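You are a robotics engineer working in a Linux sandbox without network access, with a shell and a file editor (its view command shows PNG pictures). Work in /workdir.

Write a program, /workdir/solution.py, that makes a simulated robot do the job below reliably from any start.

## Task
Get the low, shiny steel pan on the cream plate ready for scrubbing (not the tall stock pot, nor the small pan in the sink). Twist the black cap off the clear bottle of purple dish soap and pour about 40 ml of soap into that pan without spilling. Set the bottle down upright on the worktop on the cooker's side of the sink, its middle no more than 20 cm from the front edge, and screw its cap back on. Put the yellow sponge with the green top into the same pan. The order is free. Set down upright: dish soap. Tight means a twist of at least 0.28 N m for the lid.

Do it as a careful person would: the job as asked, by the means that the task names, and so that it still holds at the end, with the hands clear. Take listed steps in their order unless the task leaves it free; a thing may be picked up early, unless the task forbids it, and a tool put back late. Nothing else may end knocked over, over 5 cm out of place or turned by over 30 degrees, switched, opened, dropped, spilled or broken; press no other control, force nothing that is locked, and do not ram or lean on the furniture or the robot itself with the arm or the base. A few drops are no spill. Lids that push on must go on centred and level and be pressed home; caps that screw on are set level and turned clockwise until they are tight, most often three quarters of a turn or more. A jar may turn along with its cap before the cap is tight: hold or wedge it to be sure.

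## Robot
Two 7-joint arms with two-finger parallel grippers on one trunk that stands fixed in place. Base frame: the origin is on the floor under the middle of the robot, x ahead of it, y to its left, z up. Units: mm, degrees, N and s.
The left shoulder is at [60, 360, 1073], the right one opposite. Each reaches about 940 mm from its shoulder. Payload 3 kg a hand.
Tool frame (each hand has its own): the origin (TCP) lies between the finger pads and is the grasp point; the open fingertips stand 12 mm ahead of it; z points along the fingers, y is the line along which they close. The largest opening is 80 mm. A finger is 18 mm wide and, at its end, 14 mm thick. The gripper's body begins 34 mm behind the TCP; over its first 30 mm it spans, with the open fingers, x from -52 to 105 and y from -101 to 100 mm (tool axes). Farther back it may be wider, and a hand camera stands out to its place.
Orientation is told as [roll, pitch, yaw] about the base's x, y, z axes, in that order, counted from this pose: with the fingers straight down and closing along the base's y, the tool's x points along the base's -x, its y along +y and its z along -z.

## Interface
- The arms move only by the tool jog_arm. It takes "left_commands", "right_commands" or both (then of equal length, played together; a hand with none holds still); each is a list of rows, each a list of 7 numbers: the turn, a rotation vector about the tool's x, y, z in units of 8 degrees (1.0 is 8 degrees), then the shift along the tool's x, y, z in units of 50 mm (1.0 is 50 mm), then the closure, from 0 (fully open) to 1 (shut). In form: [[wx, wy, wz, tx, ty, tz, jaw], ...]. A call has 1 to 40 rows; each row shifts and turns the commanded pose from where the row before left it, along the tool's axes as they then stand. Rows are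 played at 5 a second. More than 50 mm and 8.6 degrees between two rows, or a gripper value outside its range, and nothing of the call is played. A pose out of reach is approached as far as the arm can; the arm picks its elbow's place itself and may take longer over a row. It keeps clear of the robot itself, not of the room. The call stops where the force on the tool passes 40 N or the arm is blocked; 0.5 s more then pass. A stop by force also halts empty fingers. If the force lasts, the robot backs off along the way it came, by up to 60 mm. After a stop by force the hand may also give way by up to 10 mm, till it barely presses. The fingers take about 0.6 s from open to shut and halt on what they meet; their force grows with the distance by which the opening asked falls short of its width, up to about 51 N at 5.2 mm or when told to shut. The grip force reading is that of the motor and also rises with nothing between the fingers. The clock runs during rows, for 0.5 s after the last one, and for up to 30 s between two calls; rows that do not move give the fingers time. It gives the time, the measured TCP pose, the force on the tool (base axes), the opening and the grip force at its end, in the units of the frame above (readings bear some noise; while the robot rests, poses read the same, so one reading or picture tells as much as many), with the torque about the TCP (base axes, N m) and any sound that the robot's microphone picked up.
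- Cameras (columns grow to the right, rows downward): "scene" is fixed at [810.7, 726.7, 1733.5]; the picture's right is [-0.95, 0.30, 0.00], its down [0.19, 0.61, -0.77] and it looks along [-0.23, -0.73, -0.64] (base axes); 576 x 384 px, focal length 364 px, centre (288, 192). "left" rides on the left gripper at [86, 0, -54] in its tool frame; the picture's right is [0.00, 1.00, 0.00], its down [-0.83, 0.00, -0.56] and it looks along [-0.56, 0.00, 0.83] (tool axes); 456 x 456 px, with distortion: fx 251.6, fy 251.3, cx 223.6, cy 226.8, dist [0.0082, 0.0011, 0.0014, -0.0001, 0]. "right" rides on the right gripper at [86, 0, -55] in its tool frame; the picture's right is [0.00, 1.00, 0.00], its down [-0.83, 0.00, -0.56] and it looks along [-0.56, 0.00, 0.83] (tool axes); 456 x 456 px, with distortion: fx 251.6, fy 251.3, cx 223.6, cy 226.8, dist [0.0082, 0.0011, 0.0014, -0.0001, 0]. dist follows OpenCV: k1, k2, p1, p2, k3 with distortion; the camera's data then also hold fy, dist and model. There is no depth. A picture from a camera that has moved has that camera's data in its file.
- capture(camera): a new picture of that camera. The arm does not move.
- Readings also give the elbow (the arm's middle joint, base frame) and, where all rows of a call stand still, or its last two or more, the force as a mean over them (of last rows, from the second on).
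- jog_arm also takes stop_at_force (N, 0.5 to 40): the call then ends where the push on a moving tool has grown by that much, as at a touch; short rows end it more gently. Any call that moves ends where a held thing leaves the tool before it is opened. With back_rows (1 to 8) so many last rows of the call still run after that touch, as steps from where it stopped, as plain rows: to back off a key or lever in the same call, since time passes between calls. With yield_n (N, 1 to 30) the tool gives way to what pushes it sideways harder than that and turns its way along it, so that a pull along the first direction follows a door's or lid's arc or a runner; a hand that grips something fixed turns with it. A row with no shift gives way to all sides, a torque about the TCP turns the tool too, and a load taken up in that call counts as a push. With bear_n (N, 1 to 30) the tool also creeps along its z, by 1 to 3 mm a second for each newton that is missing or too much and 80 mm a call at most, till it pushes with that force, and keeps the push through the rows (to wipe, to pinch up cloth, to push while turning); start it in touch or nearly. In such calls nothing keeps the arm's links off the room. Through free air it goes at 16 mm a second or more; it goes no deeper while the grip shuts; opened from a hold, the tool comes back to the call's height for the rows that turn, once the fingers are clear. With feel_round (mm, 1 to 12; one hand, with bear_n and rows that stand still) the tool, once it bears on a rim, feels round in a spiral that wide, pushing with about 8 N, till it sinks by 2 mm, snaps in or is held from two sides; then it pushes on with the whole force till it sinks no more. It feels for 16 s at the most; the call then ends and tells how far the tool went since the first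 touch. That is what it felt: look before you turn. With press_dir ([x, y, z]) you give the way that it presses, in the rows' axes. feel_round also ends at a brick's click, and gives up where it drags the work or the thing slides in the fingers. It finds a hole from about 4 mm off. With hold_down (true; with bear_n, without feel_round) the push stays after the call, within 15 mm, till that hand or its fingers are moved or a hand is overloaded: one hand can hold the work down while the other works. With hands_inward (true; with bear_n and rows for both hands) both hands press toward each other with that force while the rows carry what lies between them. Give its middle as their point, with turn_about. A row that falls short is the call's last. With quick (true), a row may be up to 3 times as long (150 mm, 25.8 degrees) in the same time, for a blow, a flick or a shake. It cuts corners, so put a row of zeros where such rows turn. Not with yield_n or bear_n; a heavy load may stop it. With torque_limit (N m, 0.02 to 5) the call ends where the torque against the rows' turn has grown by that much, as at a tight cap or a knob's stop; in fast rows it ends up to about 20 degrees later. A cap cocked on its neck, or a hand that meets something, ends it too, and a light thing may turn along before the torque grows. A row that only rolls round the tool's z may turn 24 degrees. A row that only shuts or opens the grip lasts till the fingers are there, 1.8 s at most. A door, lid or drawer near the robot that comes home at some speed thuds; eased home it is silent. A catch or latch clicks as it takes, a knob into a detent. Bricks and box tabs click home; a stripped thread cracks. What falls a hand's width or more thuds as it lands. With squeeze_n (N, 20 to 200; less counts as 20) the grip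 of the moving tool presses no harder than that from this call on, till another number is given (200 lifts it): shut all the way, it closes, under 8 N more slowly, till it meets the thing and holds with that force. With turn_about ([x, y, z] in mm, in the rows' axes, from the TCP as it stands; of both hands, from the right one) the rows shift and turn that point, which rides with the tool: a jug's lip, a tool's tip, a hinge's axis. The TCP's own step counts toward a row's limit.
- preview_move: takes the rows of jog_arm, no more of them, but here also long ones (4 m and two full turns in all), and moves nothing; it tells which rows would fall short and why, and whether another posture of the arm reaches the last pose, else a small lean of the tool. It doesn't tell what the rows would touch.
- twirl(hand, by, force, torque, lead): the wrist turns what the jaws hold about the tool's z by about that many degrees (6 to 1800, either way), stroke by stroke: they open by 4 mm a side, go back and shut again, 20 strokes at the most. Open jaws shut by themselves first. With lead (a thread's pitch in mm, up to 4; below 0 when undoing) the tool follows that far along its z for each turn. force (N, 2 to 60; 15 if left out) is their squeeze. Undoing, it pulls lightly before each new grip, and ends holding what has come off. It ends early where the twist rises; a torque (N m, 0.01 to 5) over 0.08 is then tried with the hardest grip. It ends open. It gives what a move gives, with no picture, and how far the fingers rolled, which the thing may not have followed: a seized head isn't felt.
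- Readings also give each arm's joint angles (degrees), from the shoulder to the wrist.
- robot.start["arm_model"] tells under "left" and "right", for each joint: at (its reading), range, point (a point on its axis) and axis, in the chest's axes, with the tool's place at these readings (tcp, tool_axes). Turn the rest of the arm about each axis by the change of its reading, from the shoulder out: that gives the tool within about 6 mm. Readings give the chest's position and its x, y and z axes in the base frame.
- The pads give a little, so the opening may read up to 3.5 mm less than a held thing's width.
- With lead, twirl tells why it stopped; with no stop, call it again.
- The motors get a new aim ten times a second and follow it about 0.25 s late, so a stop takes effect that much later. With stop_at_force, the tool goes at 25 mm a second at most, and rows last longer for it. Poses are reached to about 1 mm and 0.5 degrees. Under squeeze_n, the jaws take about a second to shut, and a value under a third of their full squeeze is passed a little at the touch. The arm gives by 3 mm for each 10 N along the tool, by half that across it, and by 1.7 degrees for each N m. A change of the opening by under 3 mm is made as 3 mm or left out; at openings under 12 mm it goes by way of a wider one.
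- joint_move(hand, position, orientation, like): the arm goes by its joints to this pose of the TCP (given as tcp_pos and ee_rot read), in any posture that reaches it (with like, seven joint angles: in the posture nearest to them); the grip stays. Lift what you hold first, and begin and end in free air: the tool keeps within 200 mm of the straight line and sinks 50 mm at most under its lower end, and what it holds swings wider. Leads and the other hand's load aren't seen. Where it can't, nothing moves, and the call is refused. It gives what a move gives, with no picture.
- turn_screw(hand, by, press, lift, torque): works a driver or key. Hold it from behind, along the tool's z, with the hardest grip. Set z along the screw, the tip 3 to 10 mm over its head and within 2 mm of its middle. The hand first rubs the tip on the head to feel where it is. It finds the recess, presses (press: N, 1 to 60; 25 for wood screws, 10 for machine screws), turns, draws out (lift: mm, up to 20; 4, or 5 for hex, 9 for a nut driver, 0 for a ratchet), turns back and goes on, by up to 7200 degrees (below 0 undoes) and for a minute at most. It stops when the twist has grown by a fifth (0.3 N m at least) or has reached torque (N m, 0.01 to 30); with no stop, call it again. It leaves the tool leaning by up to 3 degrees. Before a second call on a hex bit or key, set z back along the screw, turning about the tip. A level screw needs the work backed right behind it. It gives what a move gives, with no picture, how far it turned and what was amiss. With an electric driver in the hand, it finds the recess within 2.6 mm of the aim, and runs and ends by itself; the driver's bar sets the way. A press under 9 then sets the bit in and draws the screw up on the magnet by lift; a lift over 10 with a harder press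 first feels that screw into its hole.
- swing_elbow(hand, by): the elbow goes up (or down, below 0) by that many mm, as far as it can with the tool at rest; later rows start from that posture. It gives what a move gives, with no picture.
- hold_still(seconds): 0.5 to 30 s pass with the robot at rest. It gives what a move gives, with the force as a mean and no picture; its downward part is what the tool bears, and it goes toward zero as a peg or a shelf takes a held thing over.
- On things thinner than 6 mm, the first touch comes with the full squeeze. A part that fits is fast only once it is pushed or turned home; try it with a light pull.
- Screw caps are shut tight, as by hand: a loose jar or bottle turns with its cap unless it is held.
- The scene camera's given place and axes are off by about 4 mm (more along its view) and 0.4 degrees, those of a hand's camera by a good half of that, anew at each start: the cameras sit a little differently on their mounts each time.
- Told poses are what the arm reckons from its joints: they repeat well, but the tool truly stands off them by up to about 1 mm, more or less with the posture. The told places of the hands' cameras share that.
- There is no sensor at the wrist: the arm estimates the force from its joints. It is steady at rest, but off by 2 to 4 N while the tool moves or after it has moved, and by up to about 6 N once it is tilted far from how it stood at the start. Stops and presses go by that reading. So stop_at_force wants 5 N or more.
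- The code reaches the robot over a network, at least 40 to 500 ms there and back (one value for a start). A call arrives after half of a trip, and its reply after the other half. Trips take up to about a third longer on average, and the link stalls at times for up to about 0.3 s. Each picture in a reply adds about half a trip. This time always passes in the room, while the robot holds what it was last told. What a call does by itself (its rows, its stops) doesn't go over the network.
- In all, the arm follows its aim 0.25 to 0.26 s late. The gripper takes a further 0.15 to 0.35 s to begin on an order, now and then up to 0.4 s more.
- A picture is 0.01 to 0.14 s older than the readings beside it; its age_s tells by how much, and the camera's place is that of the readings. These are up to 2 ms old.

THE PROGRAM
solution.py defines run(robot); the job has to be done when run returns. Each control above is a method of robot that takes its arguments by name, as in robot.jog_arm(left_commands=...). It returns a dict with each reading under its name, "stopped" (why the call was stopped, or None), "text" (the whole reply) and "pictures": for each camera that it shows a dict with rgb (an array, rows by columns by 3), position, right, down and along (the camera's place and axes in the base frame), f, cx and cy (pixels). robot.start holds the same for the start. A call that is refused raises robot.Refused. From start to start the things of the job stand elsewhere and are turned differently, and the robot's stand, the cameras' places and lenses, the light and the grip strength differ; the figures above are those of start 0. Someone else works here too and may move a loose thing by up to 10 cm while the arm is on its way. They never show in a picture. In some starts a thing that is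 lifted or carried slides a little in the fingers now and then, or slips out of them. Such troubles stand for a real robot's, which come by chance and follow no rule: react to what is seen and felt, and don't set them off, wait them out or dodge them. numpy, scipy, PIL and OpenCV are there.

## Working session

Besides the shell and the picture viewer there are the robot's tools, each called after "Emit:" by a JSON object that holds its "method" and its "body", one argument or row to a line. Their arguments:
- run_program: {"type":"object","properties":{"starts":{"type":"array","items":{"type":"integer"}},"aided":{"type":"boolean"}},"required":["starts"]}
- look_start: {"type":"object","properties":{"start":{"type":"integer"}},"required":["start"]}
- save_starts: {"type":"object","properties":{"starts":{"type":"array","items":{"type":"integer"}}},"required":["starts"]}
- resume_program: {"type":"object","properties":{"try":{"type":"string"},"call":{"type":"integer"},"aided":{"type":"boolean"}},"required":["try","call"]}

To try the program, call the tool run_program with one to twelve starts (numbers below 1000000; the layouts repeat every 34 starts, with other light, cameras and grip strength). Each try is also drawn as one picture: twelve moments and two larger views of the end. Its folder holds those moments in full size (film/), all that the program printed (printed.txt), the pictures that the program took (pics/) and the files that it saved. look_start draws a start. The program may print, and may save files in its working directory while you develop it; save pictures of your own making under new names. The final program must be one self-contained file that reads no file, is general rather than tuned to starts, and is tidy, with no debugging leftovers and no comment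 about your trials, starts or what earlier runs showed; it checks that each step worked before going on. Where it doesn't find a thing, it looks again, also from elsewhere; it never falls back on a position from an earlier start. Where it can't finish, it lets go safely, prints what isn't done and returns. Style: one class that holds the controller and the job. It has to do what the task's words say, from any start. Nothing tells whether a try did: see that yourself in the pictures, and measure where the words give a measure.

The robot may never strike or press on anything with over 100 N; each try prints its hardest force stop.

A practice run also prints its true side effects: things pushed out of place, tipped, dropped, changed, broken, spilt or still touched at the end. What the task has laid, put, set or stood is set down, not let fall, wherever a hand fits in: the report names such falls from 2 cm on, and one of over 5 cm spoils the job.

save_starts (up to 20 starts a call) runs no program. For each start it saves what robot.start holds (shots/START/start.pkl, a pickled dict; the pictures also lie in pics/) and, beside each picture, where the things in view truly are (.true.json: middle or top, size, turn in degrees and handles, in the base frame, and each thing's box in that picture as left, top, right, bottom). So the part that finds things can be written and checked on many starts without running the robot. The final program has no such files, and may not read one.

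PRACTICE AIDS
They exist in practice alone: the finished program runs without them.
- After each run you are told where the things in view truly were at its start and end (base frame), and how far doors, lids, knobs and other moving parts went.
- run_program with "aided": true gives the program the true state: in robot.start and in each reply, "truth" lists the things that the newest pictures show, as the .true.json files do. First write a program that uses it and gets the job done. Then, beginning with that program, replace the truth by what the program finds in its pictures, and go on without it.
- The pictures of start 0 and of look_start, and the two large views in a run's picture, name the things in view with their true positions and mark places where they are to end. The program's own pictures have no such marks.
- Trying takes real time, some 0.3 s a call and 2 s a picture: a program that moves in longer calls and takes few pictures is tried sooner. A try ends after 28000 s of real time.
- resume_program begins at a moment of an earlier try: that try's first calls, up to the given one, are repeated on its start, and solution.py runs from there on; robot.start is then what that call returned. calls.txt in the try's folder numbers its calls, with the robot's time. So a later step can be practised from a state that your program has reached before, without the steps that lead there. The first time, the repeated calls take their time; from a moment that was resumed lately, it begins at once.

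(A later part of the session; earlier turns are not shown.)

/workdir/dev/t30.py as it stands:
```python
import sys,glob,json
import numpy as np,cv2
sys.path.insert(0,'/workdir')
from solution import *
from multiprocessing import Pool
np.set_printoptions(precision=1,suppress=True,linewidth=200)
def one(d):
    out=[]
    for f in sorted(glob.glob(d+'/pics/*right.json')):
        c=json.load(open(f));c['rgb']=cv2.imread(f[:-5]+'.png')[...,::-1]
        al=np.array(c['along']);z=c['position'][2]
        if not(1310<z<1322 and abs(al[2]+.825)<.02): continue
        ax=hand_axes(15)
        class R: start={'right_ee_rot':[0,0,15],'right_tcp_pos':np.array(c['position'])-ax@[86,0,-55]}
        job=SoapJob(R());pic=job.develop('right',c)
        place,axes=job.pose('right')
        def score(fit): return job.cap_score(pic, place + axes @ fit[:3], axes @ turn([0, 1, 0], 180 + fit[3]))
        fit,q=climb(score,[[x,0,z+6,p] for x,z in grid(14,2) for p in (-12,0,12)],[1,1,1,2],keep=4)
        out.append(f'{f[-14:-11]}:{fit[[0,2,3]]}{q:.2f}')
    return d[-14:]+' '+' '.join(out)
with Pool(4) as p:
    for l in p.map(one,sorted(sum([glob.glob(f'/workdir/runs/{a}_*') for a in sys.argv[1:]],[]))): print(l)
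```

Emit:
{"method": "run_program", "body": {
  "starts": [100003,103232,106441,109663,112874,116105,119305,122527,125742,128981,132194,135392]
}}

```text
start 100003: the program ran to its end; ended at 354 s after 150 calls; force stops 0; side effects: sponge was let fall 2 cm into its place; picture: runs/051_start100003/film.png
truly, at the start (base frame, mm): dish soap bottle middle [680.0, -130.0, 1051.0], turned -90.0 degrees; steel pan middle [895.0, 87.0, 956.0], turned -90.0 degrees; sink bench top [660.0, 130.0, 900.0], turned -90.0 degrees; sponge middle [589.0, 117.0, 916.0]; lid middle [680.0, -130.0, 1189.0], turned -90.0 degrees
truly, at the end (base frame, mm): dish soap bottle middle [626.0, -137.0, 1051.0], turned -75.0 degrees; steel pan middle [895.0, 87.0, 956.0], turned -90.0 degrees; sink bench top [660.0, 130.0, 900.0], turned -90.0 degrees; sponge middle [886.0, 95.0, 931.0]; lid middle [626.0, -137.0, 1190.0], turned -169.0 degrees; spoon middle [725.0, 40.0, 904.0], turned -70.0 degrees; stock pot middle [910.0, 378.0, 1047.0], turned -46.0 degrees; dinner plate middle [893.0, 84.0, 912.0], turned -90.0 degrees; dinner plate middle [895.0, 352.0, 919.0], turned -90.0 degrees; dinner plate middle [895.0, 352.0, 912.0], turned -90.0 degrees
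truly, parts that move: cold tap turns from 0 (shut) to 90 (open) degrees: 0 at the start, 0 to 0 on the way, 0 at the end; tap spout turns from -70 (shut) to 70 (open) degrees: 22 at the start, 22 to 22 on the way, 22 at the end; sink window lock turns from 0 (shut) to 90 (open) degrees: 0 at the start, 0 to 0 on the way, 0 at the end
Poured 42 ml.

start 103232: the program ran to its end; ended at 328 s after 147 calls; force stops 0; side effects: none; picture: runs/051_start103232/film.png
truly, at the start (base frame, mm): dish soap bottle middle [580.0, -230.0, 1051.0], turned -90.0 degrees; steel pan middle [795.0, -13.0, 956.0], turned -90.0 degrees; sink bench top [560.0, 30.0, 900.0], turned -90.0 degrees; sponge middle [506.0, 16.0, 916.0]; lid middle [580.0, -230.0, 1189.0], turned -90.0 degrees
truly, at the end (base frame, mm): dish soap bottle middle [533.0, -235.0, 1051.0], turned -75.0 degrees; steel pan middle [795.0, -13.0, 956.0], turned -90.0 degrees; sink bench top [560.0, 30.0, 900.0], turned -90.0 degrees; sponge middle [780.0, -3.0, 931.0]; lid middle [533.0, -235.0, 1190.0], turned -156.0 degrees; stock pot middle [810.0, 278.0, 1047.0], turned -46.0 degrees; spoon middle [625.0, -60.0, 904.0], turned -70.0 degrees; dinner plate middle [793.0, -16.0, 912.0], turned -90.0 degrees; dinner plate middle [795.0, 252.0, 919.0], turned -90.0 degrees; dinner plate middle [795.0, 252.0, 912.0], turned -90.0 degrees
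truly, parts that move: cold tap turns from 0 (shut) to 90 (open) degrees: 0 at the start, 0 to 0 on the way, 0 at the end
Poured 40 ml.

start 106441: the program ran to its end; ended at 286 s after 124 calls; force stops 0; side effects: none; picture: runs/051_start106441/film.png
truly, at the start (base frame, mm): dish soap bottle middle [630.0, -130.0, 1051.0], turned -90.0 degrees; steel pan middle [845.0, 87.0, 956.0], turned -90.0 degrees; sink bench top [610.0, 130.0, 900.0], turned -90.0 degrees; sponge middle [549.0, 43.0, 916.0]; lid middle [630.0, -130.0, 1189.0], turned -90.0 degrees
truly, at the end (base frame, mm): dish soap bottle middle [586.0, -135.0, 1051.0], turned -75.0 degrees; steel pan middle [845.0, 87.0, 956.0], turned -90.0 degrees; sink bench top [610.0, 130.0, 900.0], turned -90.0 degrees; sponge middle [837.0, 91.0, 931.0]; lid middle [586.0, -135.0, 1189.0], turned -164.0 degrees; spoon middle [675.0, 40.0, 904.0], turned -70.0 degrees; stock pot middle [860.0, 378.0, 1047.0], turned -46.0 degrees; dinner plate middle [843.0, 84.0, 912.0], turned -90.0 degrees; dinner plate middle [845.0, 352.0, 919.0], turned -90.0 degrees; dinner plate middle [845.0, 352.0, 912.0], turned -90.0 degrees
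truly, parts that move: cold tap turns from 0 (shut) to 90 (open) degrees: 0 at the start, 0 to 0 on the way, 0 at the end; tap spout turns from -70 (shut) to 70 (open) degrees: 22 at the start, 22 to 22 on the way, 22 at the end; sink window lock turns from 0 (shut) to 90 (open) degrees: 0 at the start, 0 to 0 on the way, 0 at the end
Poured 39 ml.

start 109663: the program ran to its end; ended at 297 s after 124 calls; force stops 0; side effects: none; picture: runs/051_start109663/film.png
truly, at the start (base frame, mm): dish soap bottle middle [580.0, -180.0, 1051.0], turned -90.0 degrees; steel pan middle [795.0, 37.0, 956.0], turned -90.0 degrees; sink bench top [560.0, 80.0, 900.0], turned -90.0 degrees; sponge middle [509.0, 291.0, 916.0]; lid middle [580.0, -180.0, 1189.0], turned -90.0 degrees
truly, at the end (base frame, mm): dish soap bottle middle [545.0, -185.0, 1051.0], turned -76.0 degrees; steel pan middle [795.0, 37.0, 956.0], turned -90.0 degrees; sink bench top [560.0, 80.0, 900.0], turned -90.0 degrees; sponge middle [780.0, 43.0, 930.0]; lid middle [545.0, -185.0, 1190.0], turned -161.0 degrees; spoon middle [625.0, -10.0, 904.0], turned -70.0 degrees; stock pot middle [810.0, 328.0, 1047.0], turned -46.0 degrees; dinner plate middle [793.0, 34.0, 912.0], turned -90.0 degrees; dinner plate middle [795.0, 302.0, 919.0], turned -90.0 degrees; dinner plate middle [795.0, 302.0, 912.0], turned -90.0 degrees
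truly, parts that move: cold tap turns from 0 (shut) to 90 (open) degrees: 0 at the start, 0 to 0 on the way, 0 at the end
Poured 38 ml.

start 112874: the program ran to its end; ended at 379 s after 171 calls; force stops 0; side effects: none; picture: runs/051_start112874/film.png
truly, at the start (base frame, mm): dish soap bottle middle [571.0, -267.0, 1051.0], turned -120.0 degrees; steel pan middle [795.0, -13.0, 956.0], turned -90.0 degrees; sink bench top [560.0, 30.0, 900.0], turned -90.0 degrees; sponge middle [501.0, 182.0, 916.0]; lid middle [571.0, -267.0, 1189.0], turned -120.0 degrees
truly, at the end (base frame, mm): dish soap bottle middle [539.0, -234.0, 1051.0], turned -75.0 degrees; steel pan middle [795.0, -13.0, 956.0], turned -90.0 degrees; sink bench top [560.0, 30.0, 900.0], turned -90.0 degrees; sponge middle [783.0, -6.0, 931.0]; lid middle [539.0, -234.0, 1190.0], turned -156.0 degrees; stock pot middle [810.0, 278.0, 1047.0], turned -46.0 degrees; spoon middle [625.0, -60.0, 904.0], turned -70.0 degrees; dinner plate middle [793.0, -16.0, 912.0], turned -90.0 degrees; dinner plate middle [795.0, 252.0, 919.0], turned -90.0 degrees; dinner plate middle [795.0, 252.0, 912.0], turned -90.0 degrees
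truly, parts that move: cold tap turns from 0 (shut) to 90 (open) degrees: 0 at the start, 0 to 0 on the way, 0 at the end
Poured 39 ml.

start 116105: the program ran to its end; ended at 266 s after 128 calls; force stops 0; side effects: none; picture: runs/051_start116105/film.png
truly, at the start (base frame, mm): dish soap bottle middle [680.0, -180.0, 1051.0], turned -90.0 degrees; steel pan middle [895.0, 37.0, 956.0], turned -90.0 degrees; sink bench top [660.0, 80.0, 900.0], turned -90.0 degrees; sponge middle [609.0, 338.0, 916.0]; lid middle [680.0, -180.0, 1189.0], turned -90.0 degrees
truly, at the end (base frame, mm): dish soap bottle middle [632.0, -182.0, 1051.0], turned -76.0 degrees; steel pan middle [895.0, 37.0, 956.0], turned -90.0 degrees; sink bench top [660.0, 80.0, 900.0], turned -90.0 degrees; sponge middle [879.0, 39.0, 930.0]; lid middle [632.0, -182.0, 1190.0], turned -161.0 degrees; spoon middle [725.0, -10.0, 904.0], turned -70.0 degrees; stock pot middle [910.0, 328.0, 1047.0], turned -46.0 degrees; dinner plate middle [893.0, 34.0, 912.0], turned -90.0 degrees; dinner plate middle [895.0, 302.0, 919.0], turned -90.0 degrees; dinner plate middle [895.0, 302.0, 912.0], turned -90.0 degrees
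truly, parts that move: cold tap turns from 0 (shut) to 90 (open) degrees: 0 at the start, 0 to 0 on the way, 0 at the end; tap spout turns from -70 (shut) to 70 (open) degrees: 22 at the start, 22 to 22 on the way, 22 at the end; sink window lock turns from 0 (shut) to 90 (open) degrees: 0 at the start, 0 to 0 on the way, 0 at the end; back right ring dial turns from 0 (shut) to 210 (open) degrees: 0 at the start, 0 to 0 on the way, 0 at the end
Poured 41 ml.

start 119305: the program ran to its end; ended at 263 s after 125 calls; force stops 0; side effects: none; picture: runs/051_start119305/film.png
truly, at the start (base frame, mm): dish soap bottle middle [630.0, -230.0, 1051.0], turned -90.0 degrees; steel pan middle [845.0, -13.0, 956.0], turned -90.0 degrees; sink bench top [610.0, 30.0, 900.0], turned -90.0 degrees; sponge middle [545.0, 163.0, 916.0]; lid middle [630.0, -230.0, 1189.0], turned -90.0 degrees
truly, at the end (base frame, mm): dish soap bottle middle [582.0, -233.0, 1051.0], turned -72.0 degrees; steel pan middle [845.0, -13.0, 956.0], turned -90.0 degrees; sink bench top [610.0, 30.0, 900.0], turned -90.0 degrees; sponge middle [832.0, -7.0, 931.0]; lid middle [582.0, -233.0, 1190.0], turned -155.0 degrees; stock pot middle [860.0, 278.0, 1047.0], turned -46.0 degrees; spoon middle [675.0, -60.0, 904.0], turned -70.0 degrees; dinner plate middle [843.0, -16.0, 912.0], turned -90.0 degrees; dinner plate middle [845.0, 252.0, 919.0], turned -90.0 degrees; dinner plate middle [845.0, 252.0, 912.0], turned -90.0 degrees
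truly, parts that move: cold tap turns from 0 (shut) to 90 (open) degrees: 0 at the start, 0 to 0 on the way, 0 at the end; tap spout turns from -70 (shut) to 70 (open) degrees: 22 at the start, 22 to 22 on the way, 22 at the end; sink window lock turns from 0 (shut) to 90 (open) degrees: 0 at the start, 0 to 0 on the way, 0 at the end
Poured 41 ml.

start 122527: the program ran to its end; ended at 289 s after 141 calls; force stops 0; side effects: none; picture: runs/051_start122527/film.png
truly, at the start (base frame, mm): dish soap bottle middle [611.0, -188.0, 1051.0], turned -15.0 degrees; steel pan middle [845.0, 37.0, 956.0], turned -90.0 degrees; sink bench top [610.0, 80.0, 900.0], turned -90.0 degrees; sponge middle [566.0, 309.0, 916.0]; lid middle [611.0, -188.0, 1189.0], turned -15.0 degrees
truly, at the end (base frame, mm): dish soap bottle middle [587.0, -185.0, 1051.0], turned -69.0 degrees; steel pan middle [845.0, 37.0, 956.0], turned -90.0 degrees; sink bench top [610.0, 80.0, 900.0], turned -90.0 degrees; sponge middle [826.0, 43.0, 930.0]; lid middle [587.0, -185.0, 1190.0], turned -153.0 degrees; spoon middle [675.0, -10.0, 904.0], turned -70.0 degrees; stock pot middle [860.0, 328.0, 1047.0], turned -46.0 degrees; dinner plate middle [843.0, 34.0, 912.0], turned -90.0 degrees; dinner plate middle [845.0, 302.0, 919.0], turned -90.0 degrees; dinner plate middle [845.0, 302.0, 912.0], turned -90.0 degrees
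truly, parts that move: cold tap turns from 0 (shut) to 90 (open) degrees: 0 at the start, 0 to 0 on the way, 0 at the end; tap spout turns from -70 (shut) to 70 (open) degrees: 22 at the start, 22 to 22 on the way, 22 at the end; sink window lock turns from 0 (shut) to 90 (open) degrees: 0 at the start, 0 to 0 on the way, 0 at the end
Poured 41 ml.

start 125742: the program ran to its end; ended at 270 s after 124 calls; force stops 0; side effects: none; picture: runs/051_start125742/film.png
truly, at the start (base frame, mm): dish soap bottle middle [580.0, -130.0, 1051.0], turned -90.0 degrees; steel pan middle [795.0, 87.0, 956.0], turned -90.0 degrees; sink bench top [560.0, 130.0, 900.0], turned -90.0 degrees; sponge middle [495.0, 186.0, 916.0]; lid middle [580.0, -130.0, 1189.0], turned -90.0 degrees
truly, at the end (base frame, mm): dish soap bottle middle [532.0, -134.0, 1051.0], turned -78.0 degrees; steel pan middle [795.0, 87.0, 956.0], turned -90.0 degrees; sink bench top [560.0, 130.0, 900.0], turned -90.0 degrees; sponge middle [782.0, 90.0, 930.0]; lid middle [532.0, -134.0, 1189.0], turned -167.0 degrees; spoon middle [625.0, 40.0, 904.0], turned -70.0 degrees; stock pot middle [810.0, 378.0, 1047.0], turned -46.0 degrees; dinner plate middle [793.0, 84.0, 912.0], turned -90.0 degrees; dinner plate middle [795.0, 352.0, 919.0], turned -90.0 degrees; dinner plate middle [795.0, 352.0, 912.0], turned -90.0 degrees
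truly, parts that move: cold tap turns from 0 (shut) to 90 (open) degrees: 0 at the start, 0 to 0 on the way, 0 at the end; tap spout turns from -70 (shut) to 70 (open) degrees: 22 at the start, 22 to 22 on the way, 22 at the end; sink window lock turns from 0 (shut) to 90 (open) degrees: 0 at the start, 0 to 0 on the way, 0 at the end
Poured 42 ml.

start 128981: the program ran to its end; ended at 286 s after 124 calls; force stops 0; side effects: sponge was let fall 2 cm into its place; picture: runs/051_start128981/film.png
truly, at the start (base frame, mm): dish soap bottle middle [580.0, -130.0, 1051.0], turned -90.0 degrees; steel pan middle [795.0, 87.0, 956.0], turned -90.0 degrees; sink bench top [560.0, 130.0, 900.0], turned -90.0 degrees; sponge middle [498.0, 174.0, 916.0]; lid middle [580.0, -130.0, 1189.0], turned -90.0 degrees; tap spout middle [885.0, -508.0, 1141.0], turned to 22.0 degrees (shut -70.0, open 70.0)
truly, at the end (base frame, mm): dish soap bottle middle [541.0, -137.0, 1051.0], turned -76.0 degrees; steel pan middle [795.0, 87.0, 956.0], turned -90.0 degrees; sink bench top [560.0, 130.0, 900.0], turned -90.0 degrees; sponge middle [781.0, 93.0, 931.0]; lid middle [541.0, -137.0, 1190.0], turned -164.0 degrees; spoon middle [625.0, 40.0, 904.0], turned -70.0 degrees; stock pot middle [810.0, 378.0, 1047.0], turned -46.0 degrees; dinner plate middle [793.0, 84.0, 912.0], turned -90.0 degrees; dinner plate middle [795.0, 352.0, 919.0], turned -90.0 degrees; dinner plate middle [795.0, 352.0, 912.0], turned -90.0 degrees
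truly, parts that move: tap spout turns from -70 (shut) to 70 (open) degrees: 22 at the start, 22 to 22 on the way, 22 at the end; cold tap turns from 0 (shut) to 90 (open) degrees: 0 at the start, 0 to 0 on the way, 0 at the end; sink window lock turns from 0 (shut) to 90 (open) degrees: 0 at the start, 0 to 0 on the way, 0 at the end; pot cupboard door turns from 0 (shut) to 100 (open) degrees: 0 at the start, 0 to 0 on the way, 0 at the end
Poured 39 ml.

start 132194: the program ran to its end; ended at 310 s after 125 calls; force stops 0; side effects: none; picture: runs/051_start132194/film.png
truly, at the start (base frame, mm): dish soap bottle middle [663.0, -253.0, 1051.0], turned 52.0 degrees; steel pan middle [895.0, -13.0, 956.0], turned -90.0 degrees; sink bench top [660.0, 30.0, 900.0], turned -90.0 degrees; sponge middle [588.0, 119.0, 916.0]; lid middle [663.0, -253.0, 1189.0], turned 52.0 degrees
truly, at the end (base frame, mm): dish soap bottle middle [634.0, -236.0, 1051.0], turned 105.0 degrees; steel pan middle [895.0, -13.0, 956.0], turned -90.0 degrees; sink bench top [660.0, 30.0, 900.0], turned -90.0 degrees; sponge middle [889.0, -6.0, 931.0]; lid middle [634.0, -236.0, 1190.0], turned 20.0 degrees; stock pot middle [910.0, 278.0, 1047.0], turned -46.0 degrees; spoon middle [725.0, -60.0, 904.0], turned -70.0 degrees; dinner plate middle [893.0, -16.0, 912.0], turned -90.0 degrees; dinner plate middle [895.0, 252.0, 919.0], turned -90.0 degrees; dinner plate middle [895.0, 252.0, 912.0], turned -90.0 degrees
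truly, parts that move: cold tap turns from 0 (shut) to 90 (open) degrees: 0 at the start, 0 to 0 on the way, 0 at the end
Poured 43 ml.

start 135392: the program ran to its end; ended at 299 s after 136 calls; force stops 0; side effects: none; picture: runs/051_start135392/film.png
truly, at the start (base frame, mm): dish soap bottle middle [614.0, -132.0, 1051.0], turned -1.0 degrees; steel pan middle [845.0, 87.0, 956.0], turned -90.0 degrees; sink bench top [610.0, 130.0, 900.0], turned -90.0 degrees; sponge middle [547.0, 396.0, 916.0]; lid middle [614.0, -132.0, 1189.0], turned -1.0 degrees
truly, at the end (base frame, mm): dish soap bottle middle [580.0, -136.0, 1051.0], turned -75.0 degrees; steel pan middle [845.0, 87.0, 956.0], turned -90.0 degrees; sink bench top [610.0, 130.0, 900.0], turned -90.0 degrees; sponge middle [832.0, 94.0, 931.0]; lid middle [580.0, -136.0, 1190.0], turned -166.0 degrees; spoon middle [675.0, 40.0, 904.0], turned -70.0 degrees; stock pot middle [860.0, 378.0, 1047.0], turned -46.0 degrees; dinner plate middle [843.0, 84.0, 912.0], turned -90.0 degrees; dinner plate middle [845.0, 352.0, 919.0], turned -90.0 degrees; dinner plate middle [845.0, 352.0, 912.0], turned -90.0 degrees
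truly, parts that move: cold tap turns from 0 (shut) to 90 (open) degrees: 0 at the start, 0 to 0 on the way, 0 at the end; tap spout turns from -70 (shut) to 70 (open) degrees: 22 at the start, 22 to 22 on the way, 22 at the end; back right ring dial turns from 0 (shut) to 210 (open) degrees: 0 at the start, 0 to 0 on the way, 0 at the end
Poured 39 ml.
```

```bash
cd /workdir; python dev/verify.py 051 | cut -c1-120; python dev/t30.py 051 | cut -c1-190
```

```text
tart100003 [55.6 54.9 46.2] ml 42.9 Poured 42 ml.
tart103232 [46.  37.9 37. ] ml 40.8 Poured 40 ml.
tart106441 [51.2 43.3] ml 36.1 Poured 39 ml.
tart109663 [45.1 36.8] ml 37.5 Poured 38 ml.
tart112874 [46.3 45.8 45.7 37.8] ml 38.7 Poured 39 ml.
tart116105 [42.1 32.9] ml 41.5 Poured 41 ml.
tart119305 [45.6 36.2] ml 42.6 Poured 41 ml.
tart122527 [42.7 42.5 33.7] ml 40.5 Poured 41 ml.
tart125742 [54.1 45.2] ml 40.1 Poured 42 ml.
tart128981 [54.4 46.6] ml 35.2 Poured 39 ml.
tart132194 [56.5 47.3] ml 41.6 Poured 43 ml.
tart135392 [55.9 55.9 48. ] ml 35.9 Poured 39 ml.
51_start100003 046:[-0.7  1.9  0.6]0.73 048:[-0.2  2.6  1.1]0.71 083:[-0.8  1.7  0.3]0.73 092:[-0.2  2.3  0.6]0.72 138:[-0.6  1.9  0.4]0.72 146:[-0.5  2.1  0.4]0.72
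51_start103232 046:[ 3.6 -6.1  2.4]0.71 048:[-4.4 -3.1 -0.4]0.59 104:[ 1.9 -5.5  1.9]0.70 112:[ 1.8 -5.7  1.2]0.70 134:[-2.3 -4.4  0.6]0.52 142:[-2.1 -4.3  0.6]0.53
51_start106441 046:[1.  5.2 1. ]0.69 048:[1.  5.1 0.8]0.69 108:[0.6 4.8 0.8]0.68 116:[0.9 4.8 0.9]0.68
51_start109663 046:[-0.  -1.8  1.1]0.71 048:[-9.2  7.2 11.3]0.50 107:[-0.6 -1.5  0.6]0.72 115:[-4.4 -0.1 -0.4]0.61
51_start112874 046:[ 3.3 -1.3  1.7]0.71 048:[ 2.6 -1.8  1.2]0.71 083:[ 2.6 -1.8  1.1]0.73 091:[ 2.4 -1.6  1.3]0.73 104:[ 2.4 -1.7  1.1]0.72 112:[-0.2 -0.1  0.6]0.63 161:[ 2.3 -1.7  1.2]0.72 
51_start116105 046:[ 1.4 -0.4  1.6]0.72 048:[2.  0.4 2.2]0.73 114:[ 1.5 -0.3  1.6]0.73 122:[1.8 0.4 2.1]0.72
51_start119305 046:[ 3.1 -1.7  1.4]0.70 048:[ 2.9 -2.2  1.3]0.71 111:[ 2.8 -2.3  1.2]0.71 119:[ 1.2 -0.6  0.8]0.64
51_start122527 046:[-0.5  2.4  1.4]0.74 048:[-0.4  3.1  1.9]0.74 056:[-0.3  2.2  1.2]0.73 065:[-0.5  3.2  2. ]0.74 126:[-1.   2.6  1.6]0.74 134:[-1.1  2.5  1.4]0.74
51_start125742 046:[-3.1  3.6  1.5]0.75 048:[-3.   3.5  1.5]0.74 107:[-3.3  3.5  1.4]0.74 115:[-3.2  3.9  1.6]0.74
51_start128981 046:[-1.4  0.7  1.1]0.72 048:[-1.2  1.3  1.4]0.71 107:[-1.4  1.1  1.3]0.72 115:[-1.4  1.3  1.3]0.73
51_start132194 048:[-8.1  3.  -0.1]0.49 050:[-3.2  1.5  1.7]0.74 113:[-3.5  1.   1.4]0.75 121:[-2.9  2.1  2. ]0.76
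51_start135392 046:[ 6.1 -1.1  1.5]0.71 048:[ 6.1 -1.   1.5]0.71 057:[4.1 0.4 1.2]0.72 066:[ 6.3 -0.6  1.7]0.71 124:[ 6.  -0.9  1.6]0.72 132:[4.  0.7 1.5]0.73
```

Emit:
{"method": "run_program", "body": {
  "starts": [138624,141832,145042,148274,151500,154689,157913,161138,164349,167567,170793]
}}

```text
start 138624: the program ran to its end; ended at 280 s after 128 calls; force stops 0; side effects: none; picture: runs/052_start138624/film.png
truly, at the start (base frame, mm): dish soap bottle middle [630.0, -180.0, 1051.0], turned -90.0 degrees; steel pan middle [845.0, 37.0, 956.0], turned -90.0 degrees; sink bench top [610.0, 80.0, 900.0], turned -90.0 degrees; sponge middle [549.0, 187.0, 916.0]; lid middle [630.0, -180.0, 1189.0], turned -90.0 degrees
truly, at the end (base frame, mm): dish soap bottle middle [588.0, -186.0, 1051.0], turned -74.0 degrees; steel pan middle [845.0, 37.0, 956.0], turned -90.0 degrees; sink bench top [610.0, 80.0, 900.0], turned -90.0 degrees; sponge middle [826.0, 43.0, 930.0]; lid middle [588.0, -186.0, 1190.0], turned -156.0 degrees; spoon middle [675.0, -10.0, 904.0], turned -70.0 degrees; stock pot middle [860.0, 328.0, 1047.0], turned -46.0 degrees; dinner plate middle [843.0, 34.0, 912.0], turned -90.0 degrees; dinner plate middle [845.0, 302.0, 919.0], turned -90.0 degrees; dinner plate middle [845.0, 302.0, 912.0], turned -90.0 degrees
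truly, parts that move: cold tap turns from 0 (shut) to 90 (open) degrees: 0 at the start, 0 to 0 on the way, 0 at the end; tap spout turns from -70 (shut) to 70 (open) degrees: 22 at the start, 22 to 22 on the way, 22 at the end; sink window lock turns from 0 (shut) to 90 (open) degrees: 0 at the start, 0 to 0 on the way, 0 at the end; pot cupboard door turns from 0 (shut) to 100 (open) degrees: 0 at the start, 0 to 0 on the way, 0 at the end
Poured 42 ml.

start 141832: the program ran to its end; ended at 281 s after 124 calls; force stops 0; side effects: sponge was let fall 2 cm into its place; picture: runs/052_start141832/film.png
truly, at the start (base frame, mm): dish soap bottle middle [630.0, -130.0, 1051.0], turned -90.0 degrees; steel pan middle [845.0, 87.0, 956.0], turned -90.0 degrees; sink bench top [610.0, 130.0, 900.0], turned -90.0 degrees; sponge middle [548.0, 139.0, 916.0]; lid middle [630.0, -130.0, 1189.0], turned -90.0 degrees
truly, at the end (base frame, mm): dish soap bottle middle [593.0, -135.0, 1051.0], turned -75.0 degrees; steel pan middle [845.0, 87.0, 956.0], turned -90.0 degrees; sink bench top [610.0, 130.0, 900.0], turned -90.0 degrees; sponge middle [830.0, 90.0, 930.0]; lid middle [593.0, -135.0, 1190.0], turned -159.0 degrees; spoon middle [675.0, 40.0, 904.0], turned -70.0 degrees; stock pot middle [860.0, 378.0, 1047.0], turned -46.0 degrees; dinner plate middle [843.0, 84.0, 912.0], turned -90.0 degrees; dinner plate middle [845.0, 352.0, 919.0], turned -90.0 degrees; dinner plate middle [845.0, 352.0, 912.0], turned -90.0 degrees
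truly, parts that move: cold tap turns from 0 (shut) to 90 (open) degrees: 0 at the start, 0 to 0 on the way, 0 at the end
Poured 40 ml.

start 145042: the program ran to its end; ended at 274 s after 124 calls; force stops 0; side effects: none; picture: runs/052_start145042/film.png
truly, at the start (base frame, mm): dish soap bottle middle [630.0, -180.0, 1051.0], turned -90.0 degrees; steel pan middle [845.0, 37.0, 956.0], turned -90.0 degrees; sink bench top [610.0, 80.0, 900.0], turned -90.0 degrees; sponge middle [564.0, 195.0, 916.0]; lid middle [630.0, -180.0, 1189.0], turned -90.0 degrees
truly, at the end (base frame, mm): dish soap bottle middle [593.0, -181.0, 1051.0], turned -71.0 degrees; steel pan middle [845.0, 37.0, 956.0], turned -90.0 degrees; sink bench top [610.0, 80.0, 900.0], turned -90.0 degrees; sponge middle [830.0, 42.0, 930.0]; lid middle [593.0, -181.0, 1190.0], turned -156.0 degrees; spoon middle [675.0, -10.0, 904.0], turned -70.0 degrees; stock pot middle [860.0, 328.0, 1047.0], turned -46.0 degrees; dinner plate middle [843.0, 34.0, 912.0], turned -90.0 degrees; dinner plate middle [845.0, 302.0, 919.0], turned -90.0 degrees; dinner plate middle [845.0, 302.0, 912.0], turned -90.0 degrees
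truly, parts that move: cold tap turns from 0 (shut) to 90 (open) degrees: 0 at the start, 0 to 0 on the way, 0 at the end; tap spout turns from -70 (shut) to 70 (open) degrees: 22 at the start, 22 to 22 on the way, 22 at the end; sink window lock turns from 0 (shut) to 90 (open) degrees: 0 at the start, 0 to 0 on the way, 0 at the end
Poured 40 ml.

start 148274: the program ran to its end; ended at 274 s after 122 calls; force stops 0; side effects: none; picture: runs/052_start148274/film.png
truly, at the start (base frame, mm): dish soap bottle middle [580.0, -180.0, 1051.0], turned -90.0 degrees; steel pan middle [795.0, 37.0, 956.0], turned -90.0 degrees; sink bench top [560.0, 80.0, 900.0], turned -90.0 degrees; sponge middle [503.0, 159.0, 916.0]; lid middle [580.0, -180.0, 1189.0], turned -90.0 degrees
truly, at the end (base frame, mm): dish soap bottle middle [540.0, -183.0, 1051.0], turned -73.0 degrees; steel pan middle [795.0, 37.0, 956.0], turned -90.0 degrees; sink bench top [560.0, 80.0, 900.0], turned -90.0 degrees; sponge middle [777.0, 44.0, 930.0]; lid middle [540.0, -183.0, 1190.0], turned -157.0 degrees; spoon middle [625.0, -10.0, 904.0], turned -70.0 degrees; stock pot middle [810.0, 328.0, 1047.0], turned -46.0 degrees; dinner plate middle [793.0, 34.0, 912.0], turned -90.0 degrees; dinner plate middle [795.0, 302.0, 919.0], turned -90.0 degrees; dinner plate middle [795.0, 302.0, 912.0], turned -90.0 degrees
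truly, parts that move: cold tap turns from 0 (shut) to 90 (open) degrees: 0 at the start, 0 to 0 on the way, 0 at the end
Poured 38 ml.

start 151500: the program ran to its end; ended at 279 s after 127 calls; force stops 0; side effects: none; picture: runs/052_start151500/film.png
truly, at the start (base frame, mm): dish soap bottle middle [621.0, -264.0, 1051.0], turned 66.0 degrees; steel pan middle [845.0, -13.0, 956.0], turned -90.0 degrees; sink bench top [610.0, 30.0, 900.0], turned -90.0 degrees; sponge middle [542.0, 174.0, 916.0]; lid middle [621.0, -264.0, 1189.0], turned 66.0 degrees
truly, at the end (base frame, mm): dish soap bottle middle [583.0, -234.0, 1051.0], turned 105.0 degrees; steel pan middle [845.0, -13.0, 956.0], turned -90.0 degrees; sink bench top [610.0, 30.0, 900.0], turned -90.0 degrees; sponge middle [827.0, -7.0, 930.0]; lid middle [583.0, -234.0, 1190.0], turned 22.0 degrees; stock pot middle [860.0, 278.0, 1047.0], turned -46.0 degrees; spoon middle [675.0, -60.0, 904.0], turned -70.0 degrees; dinner plate middle [843.0, -16.0, 912.0], turned -90.0 degrees; dinner plate middle [845.0, 252.0, 919.0], turned -90.0 degrees; dinner plate middle [845.0, 252.0, 912.0], turned -90.0 degrees
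truly, parts that move: cold tap turns from 0 (shut) to 90 (open) degrees: 0 at the start, 0 to 0 on the way, 0 at the end
Poured 41 ml.

start 154689: the program ran to its end; ended at 280 s after 130 calls; force stops 0; side effects: sponge was let fall 2 cm into its place; picture: runs/052_start154689/film.png
truly, at the start (base frame, mm): dish soap bottle middle [662.0, -177.0, 1051.0], turned 104.0 degrees; steel pan middle [895.0, 37.0, 956.0], turned -90.0 degrees; sink bench top [660.0, 80.0, 900.0], turned -90.0 degrees; sponge middle [602.0, -21.0, 916.0]; lid middle [662.0, -177.0, 1189.0], turned 104.0 degrees
truly, at the end (base frame, mm): dish soap bottle middle [631.0, -187.0, 1051.0], turned 107.0 degrees; steel pan middle [895.0, 37.0, 956.0], turned -90.0 degrees; sink bench top [660.0, 80.0, 900.0], turned -90.0 degrees; sponge middle [892.0, 40.0, 931.0]; lid middle [631.0, -187.0, 1189.0], turned 17.0 degrees; spoon middle [725.0, -10.0, 904.0], turned -70.0 degrees; stock pot middle [910.0, 328.0, 1047.0], turned -46.0 degrees; dinner plate middle [893.0, 34.0, 912.0], turned -90.0 degrees; dinner plate middle [895.0, 302.0, 919.0], turned -90.0 degrees; dinner plate middle [895.0, 302.0, 912.0], turned -90.0 degrees
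truly, parts that move: cold tap turns from 0 (shut) to 90 (open) degrees: 0 at the start, 0 to 0 on the way, 0 at the end; tap spout turns from -70 (shut) to 70 (open) degrees: 22 at the start, 22 to 22 on the way, 22 at the end; sink window lock turns from 0 (shut) to 90 (open) degrees: 0 at the start, 0 to 0 on the way, 0 at the end
Poured 41 ml.

start 157913: the program ran to its end; ended at 296 s after 125 calls; force stops 0; side effects: sponge was let fall 2 cm into its place; picture: runs/052_start157913/film.png
truly, at the start (base frame, mm): dish soap bottle middle [664.0, -257.0, 1051.0], turned 0.0 degrees; steel pan middle [895.0, -13.0, 956.0], turned -90.0 degrees; sink bench top [660.0, 30.0, 900.0], turned -90.0 degrees; sponge middle [588.0, 183.0, 916.0]; lid middle [664.0, -257.0, 1189.0], turned 0.0 degrees
truly, at the end (base frame, mm): dish soap bottle middle [640.0, -234.0, 1051.0], turned -76.0 degrees; steel pan middle [895.0, -13.0, 956.0], turned -90.0 degrees; sink bench top [660.0, 30.0, 900.0], turned -90.0 degrees; sponge middle [887.0, -6.0, 931.0]; lid middle [640.0, -234.0, 1190.0], turned -161.0 degrees; stock pot middle [910.0, 278.0, 1047.0], turned -46.0 degrees; spoon middle [725.0, -60.0, 904.0], turned -70.0 degrees; dinner plate middle [893.0, -16.0, 912.0], turned -90.0 degrees; dinner plate middle [895.0, 252.0, 919.0], turned -90.0 degrees; dinner plate middle [895.0, 252.0, 912.0], turned -90.0 degrees
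truly, parts that move: cold tap turns from 0 (shut) to 90 (open) degrees: 0 at the start, 0 to 0 on the way, 0 at the end
Poured 40 ml.

start 161138: the program ran to its end; ended at 291 s after 128 calls; force stops 0; side effects: sponge was let fall 2 cm into its place; picture: runs/052_start161138/film.png
truly, at the start (base frame, mm): dish soap bottle middle [630.0, -130.0, 1051.0], turned -90.0 degrees; steel pan middle [845.0, 87.0, 956.0], turned -90.0 degrees; sink bench top [610.0, 130.0, 900.0], turned -90.0 degrees; sponge middle [543.0, 218.0, 916.0]; lid middle [630.0, -130.0, 1189.0], turned -90.0 degrees
truly, at the end (base frame, mm): dish soap bottle middle [586.0, -143.0, 1051.0], turned -74.0 degrees; steel pan middle [845.0, 87.0, 956.0], turned -90.0 degrees; sink bench top [610.0, 130.0, 900.0], turned -90.0 degrees; sponge middle [835.0, 96.0, 931.0]; lid middle [586.0, -143.0, 1190.0], turned -159.0 degrees; spoon middle [675.0, 40.0, 904.0], turned -70.0 degrees; stock pot middle [860.0, 378.0, 1047.0], turned -46.0 degrees; dinner plate middle [843.0, 84.0, 912.0], turned -90.0 degrees; dinner plate middle [845.0, 352.0, 919.0], turned -90.0 degrees; dinner plate middle [845.0, 352.0, 912.0], turned -90.0 degrees
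truly, parts that move: cold tap turns from 0 (shut) to 90 (open) degrees: 0 at the start, 0 to 0 on the way, 0 at the end; tap spout turns from -70 (shut) to 70 (open) degrees: 22 at the start, 22 to 22 on the way, 22 at the end; sink window lock turns from 0 (shut) to 90 (open) degrees: 0 at the start, 0 to 0 on the way, 0 at the end; pot cupboard door turns from 0 (shut) to 100 (open) degrees: 0 at the start, 0 to 0 on the way, 0 at the end
Poured 38 ml.

start 164349: the program ran to its end; ended at 390 s after 161 calls; force stops 0; side effects: sponge was let fall 2 cm into its place; picture: runs/052_start164349/film.png
truly, at the start (base frame, mm): dish soap bottle middle [561.0, -179.0, 1051.0], turned -66.0 degrees; steel pan middle [795.0, 37.0, 956.0], turned -90.0 degrees; sink bench top [560.0, 80.0, 900.0], turned -90.0 degrees; sponge middle [492.0, 131.0, 916.0]; lid middle [561.0, -179.0, 1189.0], turned -66.0 degrees
truly, at the end (base frame, mm): dish soap bottle middle [536.0, -185.0, 1051.0], turned -75.0 degrees; steel pan middle [795.0, 37.0, 956.0], turned -90.0 degrees; sink bench top [560.0, 80.0, 900.0], turned -90.0 degrees; sponge middle [779.0, 40.0, 930.0]; lid middle [536.0, -185.0, 1189.0], turned -161.0 degrees; spoon middle [625.0, -10.0, 904.0], turned -70.0 degrees; stock pot middle [810.0, 328.0, 1047.0], turned -46.0 degrees; dinner plate middle [793.0, 34.0, 912.0], turned -90.0 degrees; dinner plate middle [795.0, 302.0, 919.0], turned -90.0 degrees; dinner plate middle [795.0, 302.0, 912.0], turned -90.0 degrees
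truly, parts that move: cold tap turns from 0 (shut) to 90 (open) degrees: 0 at the start, 0 to 0 on the way, 0 at the end
Poured 39 ml.

start 167567: the program ran to its end; ended at 317 s after 148 calls; force stops 0; side effects: none; picture: runs/052_start167567/film.png
truly, at the start (base frame, mm): dish soap bottle middle [580.0, -180.0, 1051.0], turned -90.0 degrees; steel pan middle [795.0, 37.0, 956.0], turned -90.0 degrees; sink bench top [560.0, 80.0, 900.0], turned -90.0 degrees; sponge middle [510.0, 260.0, 916.0]; lid middle [580.0, -180.0, 1189.0], turned -90.0 degrees
truly, at the end (base frame, mm): dish soap bottle middle [541.0, -183.0, 1051.0], turned -71.0 degrees; steel pan middle [795.0, 37.0, 956.0], turned -90.0 degrees; sink bench top [560.0, 80.0, 900.0], turned -90.0 degrees; sponge middle [774.0, 44.0, 930.0]; lid middle [541.0, -183.0, 1190.0], turned -156.0 degrees; spoon middle [625.0, -10.0, 904.0], turned -70.0 degrees; stock pot middle [810.0, 328.0, 1047.0], turned -46.0 degrees; dinner plate middle [793.0, 34.0, 912.0], turned -90.0 degrees; dinner plate middle [795.0, 302.0, 919.0], turned -90.0 degrees; dinner plate middle [795.0, 302.0, 912.0], turned -90.0 degrees
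truly, parts that move: cold tap turns from 0 (shut) to 90 (open) degrees: 0 at the start, 0 to 0 on the way, 0 at the end
Poured 41 ml.

start 170793: the program ran to its end; ended at 324 s after 159 calls; force stops 0; side effects: none; picture: runs/052_start170793/film.png
truly, at the start (base frame, mm): dish soap bottle middle [626.0, -149.0, 1051.0], turned 86.0 degrees; steel pan middle [845.0, 87.0, 956.0], turned -90.0 degrees; sink bench top [610.0, 130.0, 900.0], turned -90.0 degrees; sponge middle [541.0, 224.0, 916.0]; lid middle [626.0, -149.0, 1189.0], turned 86.0 degrees
truly, at the end (base frame, mm): dish soap bottle middle [589.0, -135.0, 1051.0], turned 106.0 degrees; steel pan middle [845.0, 87.0, 956.0], turned -90.0 degrees; sink bench top [610.0, 130.0, 900.0], turned -90.0 degrees; sponge middle [834.0, 93.0, 931.0]; lid middle [589.0, -135.0, 1189.0], turned 16.0 degrees; spoon middle [675.0, 40.0, 904.0], turned -70.0 degrees; stock pot middle [860.0, 378.0, 1047.0], turned -46.0 degrees; dinner plate middle [843.0, 84.0, 912.0], turned -90.0 degrees; dinner plate middle [845.0, 352.0, 919.0], turned -90.0 degrees; dinner plate middle [845.0, 352.0, 912.0], turned -90.0 degrees
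truly, parts that move: cold tap turns from 0 (shut) to 90 (open) degrees: 0 at the start, 0 to 0 on the way, 0 at the end
Poured 37 ml.
```

```bash
cd /workdir; python dev/verify.py 052 | cut -c1-120; python dev/t30.py 052 | cut -c1-150
```

```text
tart138624 [43.7 34.7] ml 40.8 Poured 42 ml.
tart141832 [49.8 40.8] ml 40.6 Poured 40 ml.
tart145042 [52.  43.5] ml 38.4 Poured 40 ml.
tart148274 [57.7 49.5] ml 37.3 Poured 38 ml.
tart151500 [50.3 40.9] ml 42.3 Poured 41 ml.
tart154689 [43.3 34. ] ml 42.2 Poured 41 ml.
tart157913 [47.1 38.6] ml 38.8 Poured 40 ml.
tart161138 [51.4 42.9] ml 38.7 Poured 38 ml.
tart164349 [44.1 44.2 36.6 35.6] ml 38.7 Poured 39 ml.
tart167567 [56.2 48.8 47.4] ml 39.8 Poured 41 ml.
tart170793 [50.5 51.4 42.4] ml 36.7 Poured 37 ml.
52_start138624 046:[-3.2  0.8  1.2]0.73 048:[-3.   0.6  0.9]0.71 114:[-3.2  0.9  1.2]0.72 122:[-3.1  0.1  0.5]0.72
52_start141832 046:[ 0.6 -0.1  1.6]0.68 048:[ 1.5 -0.1  2.2]0.70 107:[ 1.1 -0.3  2. ]0.70 115:[ 0.9 -0.2  2. ]0.70
52_start145042 046:[ 2.6 -4.7 -0.4]0.65 048:[ 1.3 -3.8  1.6]0.71 107:[ 1.1 -3.1  1.9]0.69 115:[ 1.3 -3.9  1.8]0.69
52_start148274 046:[ 4.2 -2.2  1.5]0.69 048:[ 3.6 -2.   1.2]0.69 107:[ 3.9 -2.2  1.3]0.69 115:[ 3.8 -2.2  1.3]0.70
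52_start151500 046:[0.5 1.7 1.9]0.75 048:[0.5 1.9 2. ]0.75 110:[0.3 1.7 1.8]0.74 118:[0.5 2.  2.1]0.74
52_start154689 049:[ 3.6 -5.5  1.6]0.72 051:[ 3.2 -5.9  1. ]0.74 114:[ 3.3 -5.5  1.2]0.73 122:[ 3.3 -5.2  1.8]0.73
52_start157913 047:[-0.5  1.1  0.7]0.72 049:[ 1.9 -0.3  1.1]0.72 112:[-0.6  1.7  1. ]0.72 120:[-0.4  1.5  0.8]0.72
52_start161138 046:[1.1 3.4 0. ]0.68 048:[1.1 3.4 0.1]0.69 114:[1.  3.6 0.1]0.68 122:[1.3 4.  0.4]0.67
52_start164349 048:[ 3.3 -3.   1.6]0.72 050:[ 3.4 -3.1  1.5]0.73 059:[ 3.6 -3.3  1.4]0.72 068:[ 3.1 -3.   1.5]0.72 123:[ 2.8 -2.9  1.6]0.72 131:[ 2.5 
52_start167567 046:[ 1.7 -0.8  1.7]0.72 048:[-0.1  0.6  1.6]0.65 107:[ 1.4 -0.3  2.1]0.71 115:[ 2.4 -0.7  2.2]0.72 137:[ 0.9 -0.8  1.3]0.71 145:[ 2.5 
52_start170793 046:[ 1.8 -2.8  0.6]0.68 048:[ 2.5 -2.4  0.7]0.71 069:[ 2.  -2.2  1. ]0.70 078:[ 1.9 -2.4  0.7]0.69 137:[ 2.1 -2.2  1. ]0.69 145:[ 0.5 
```

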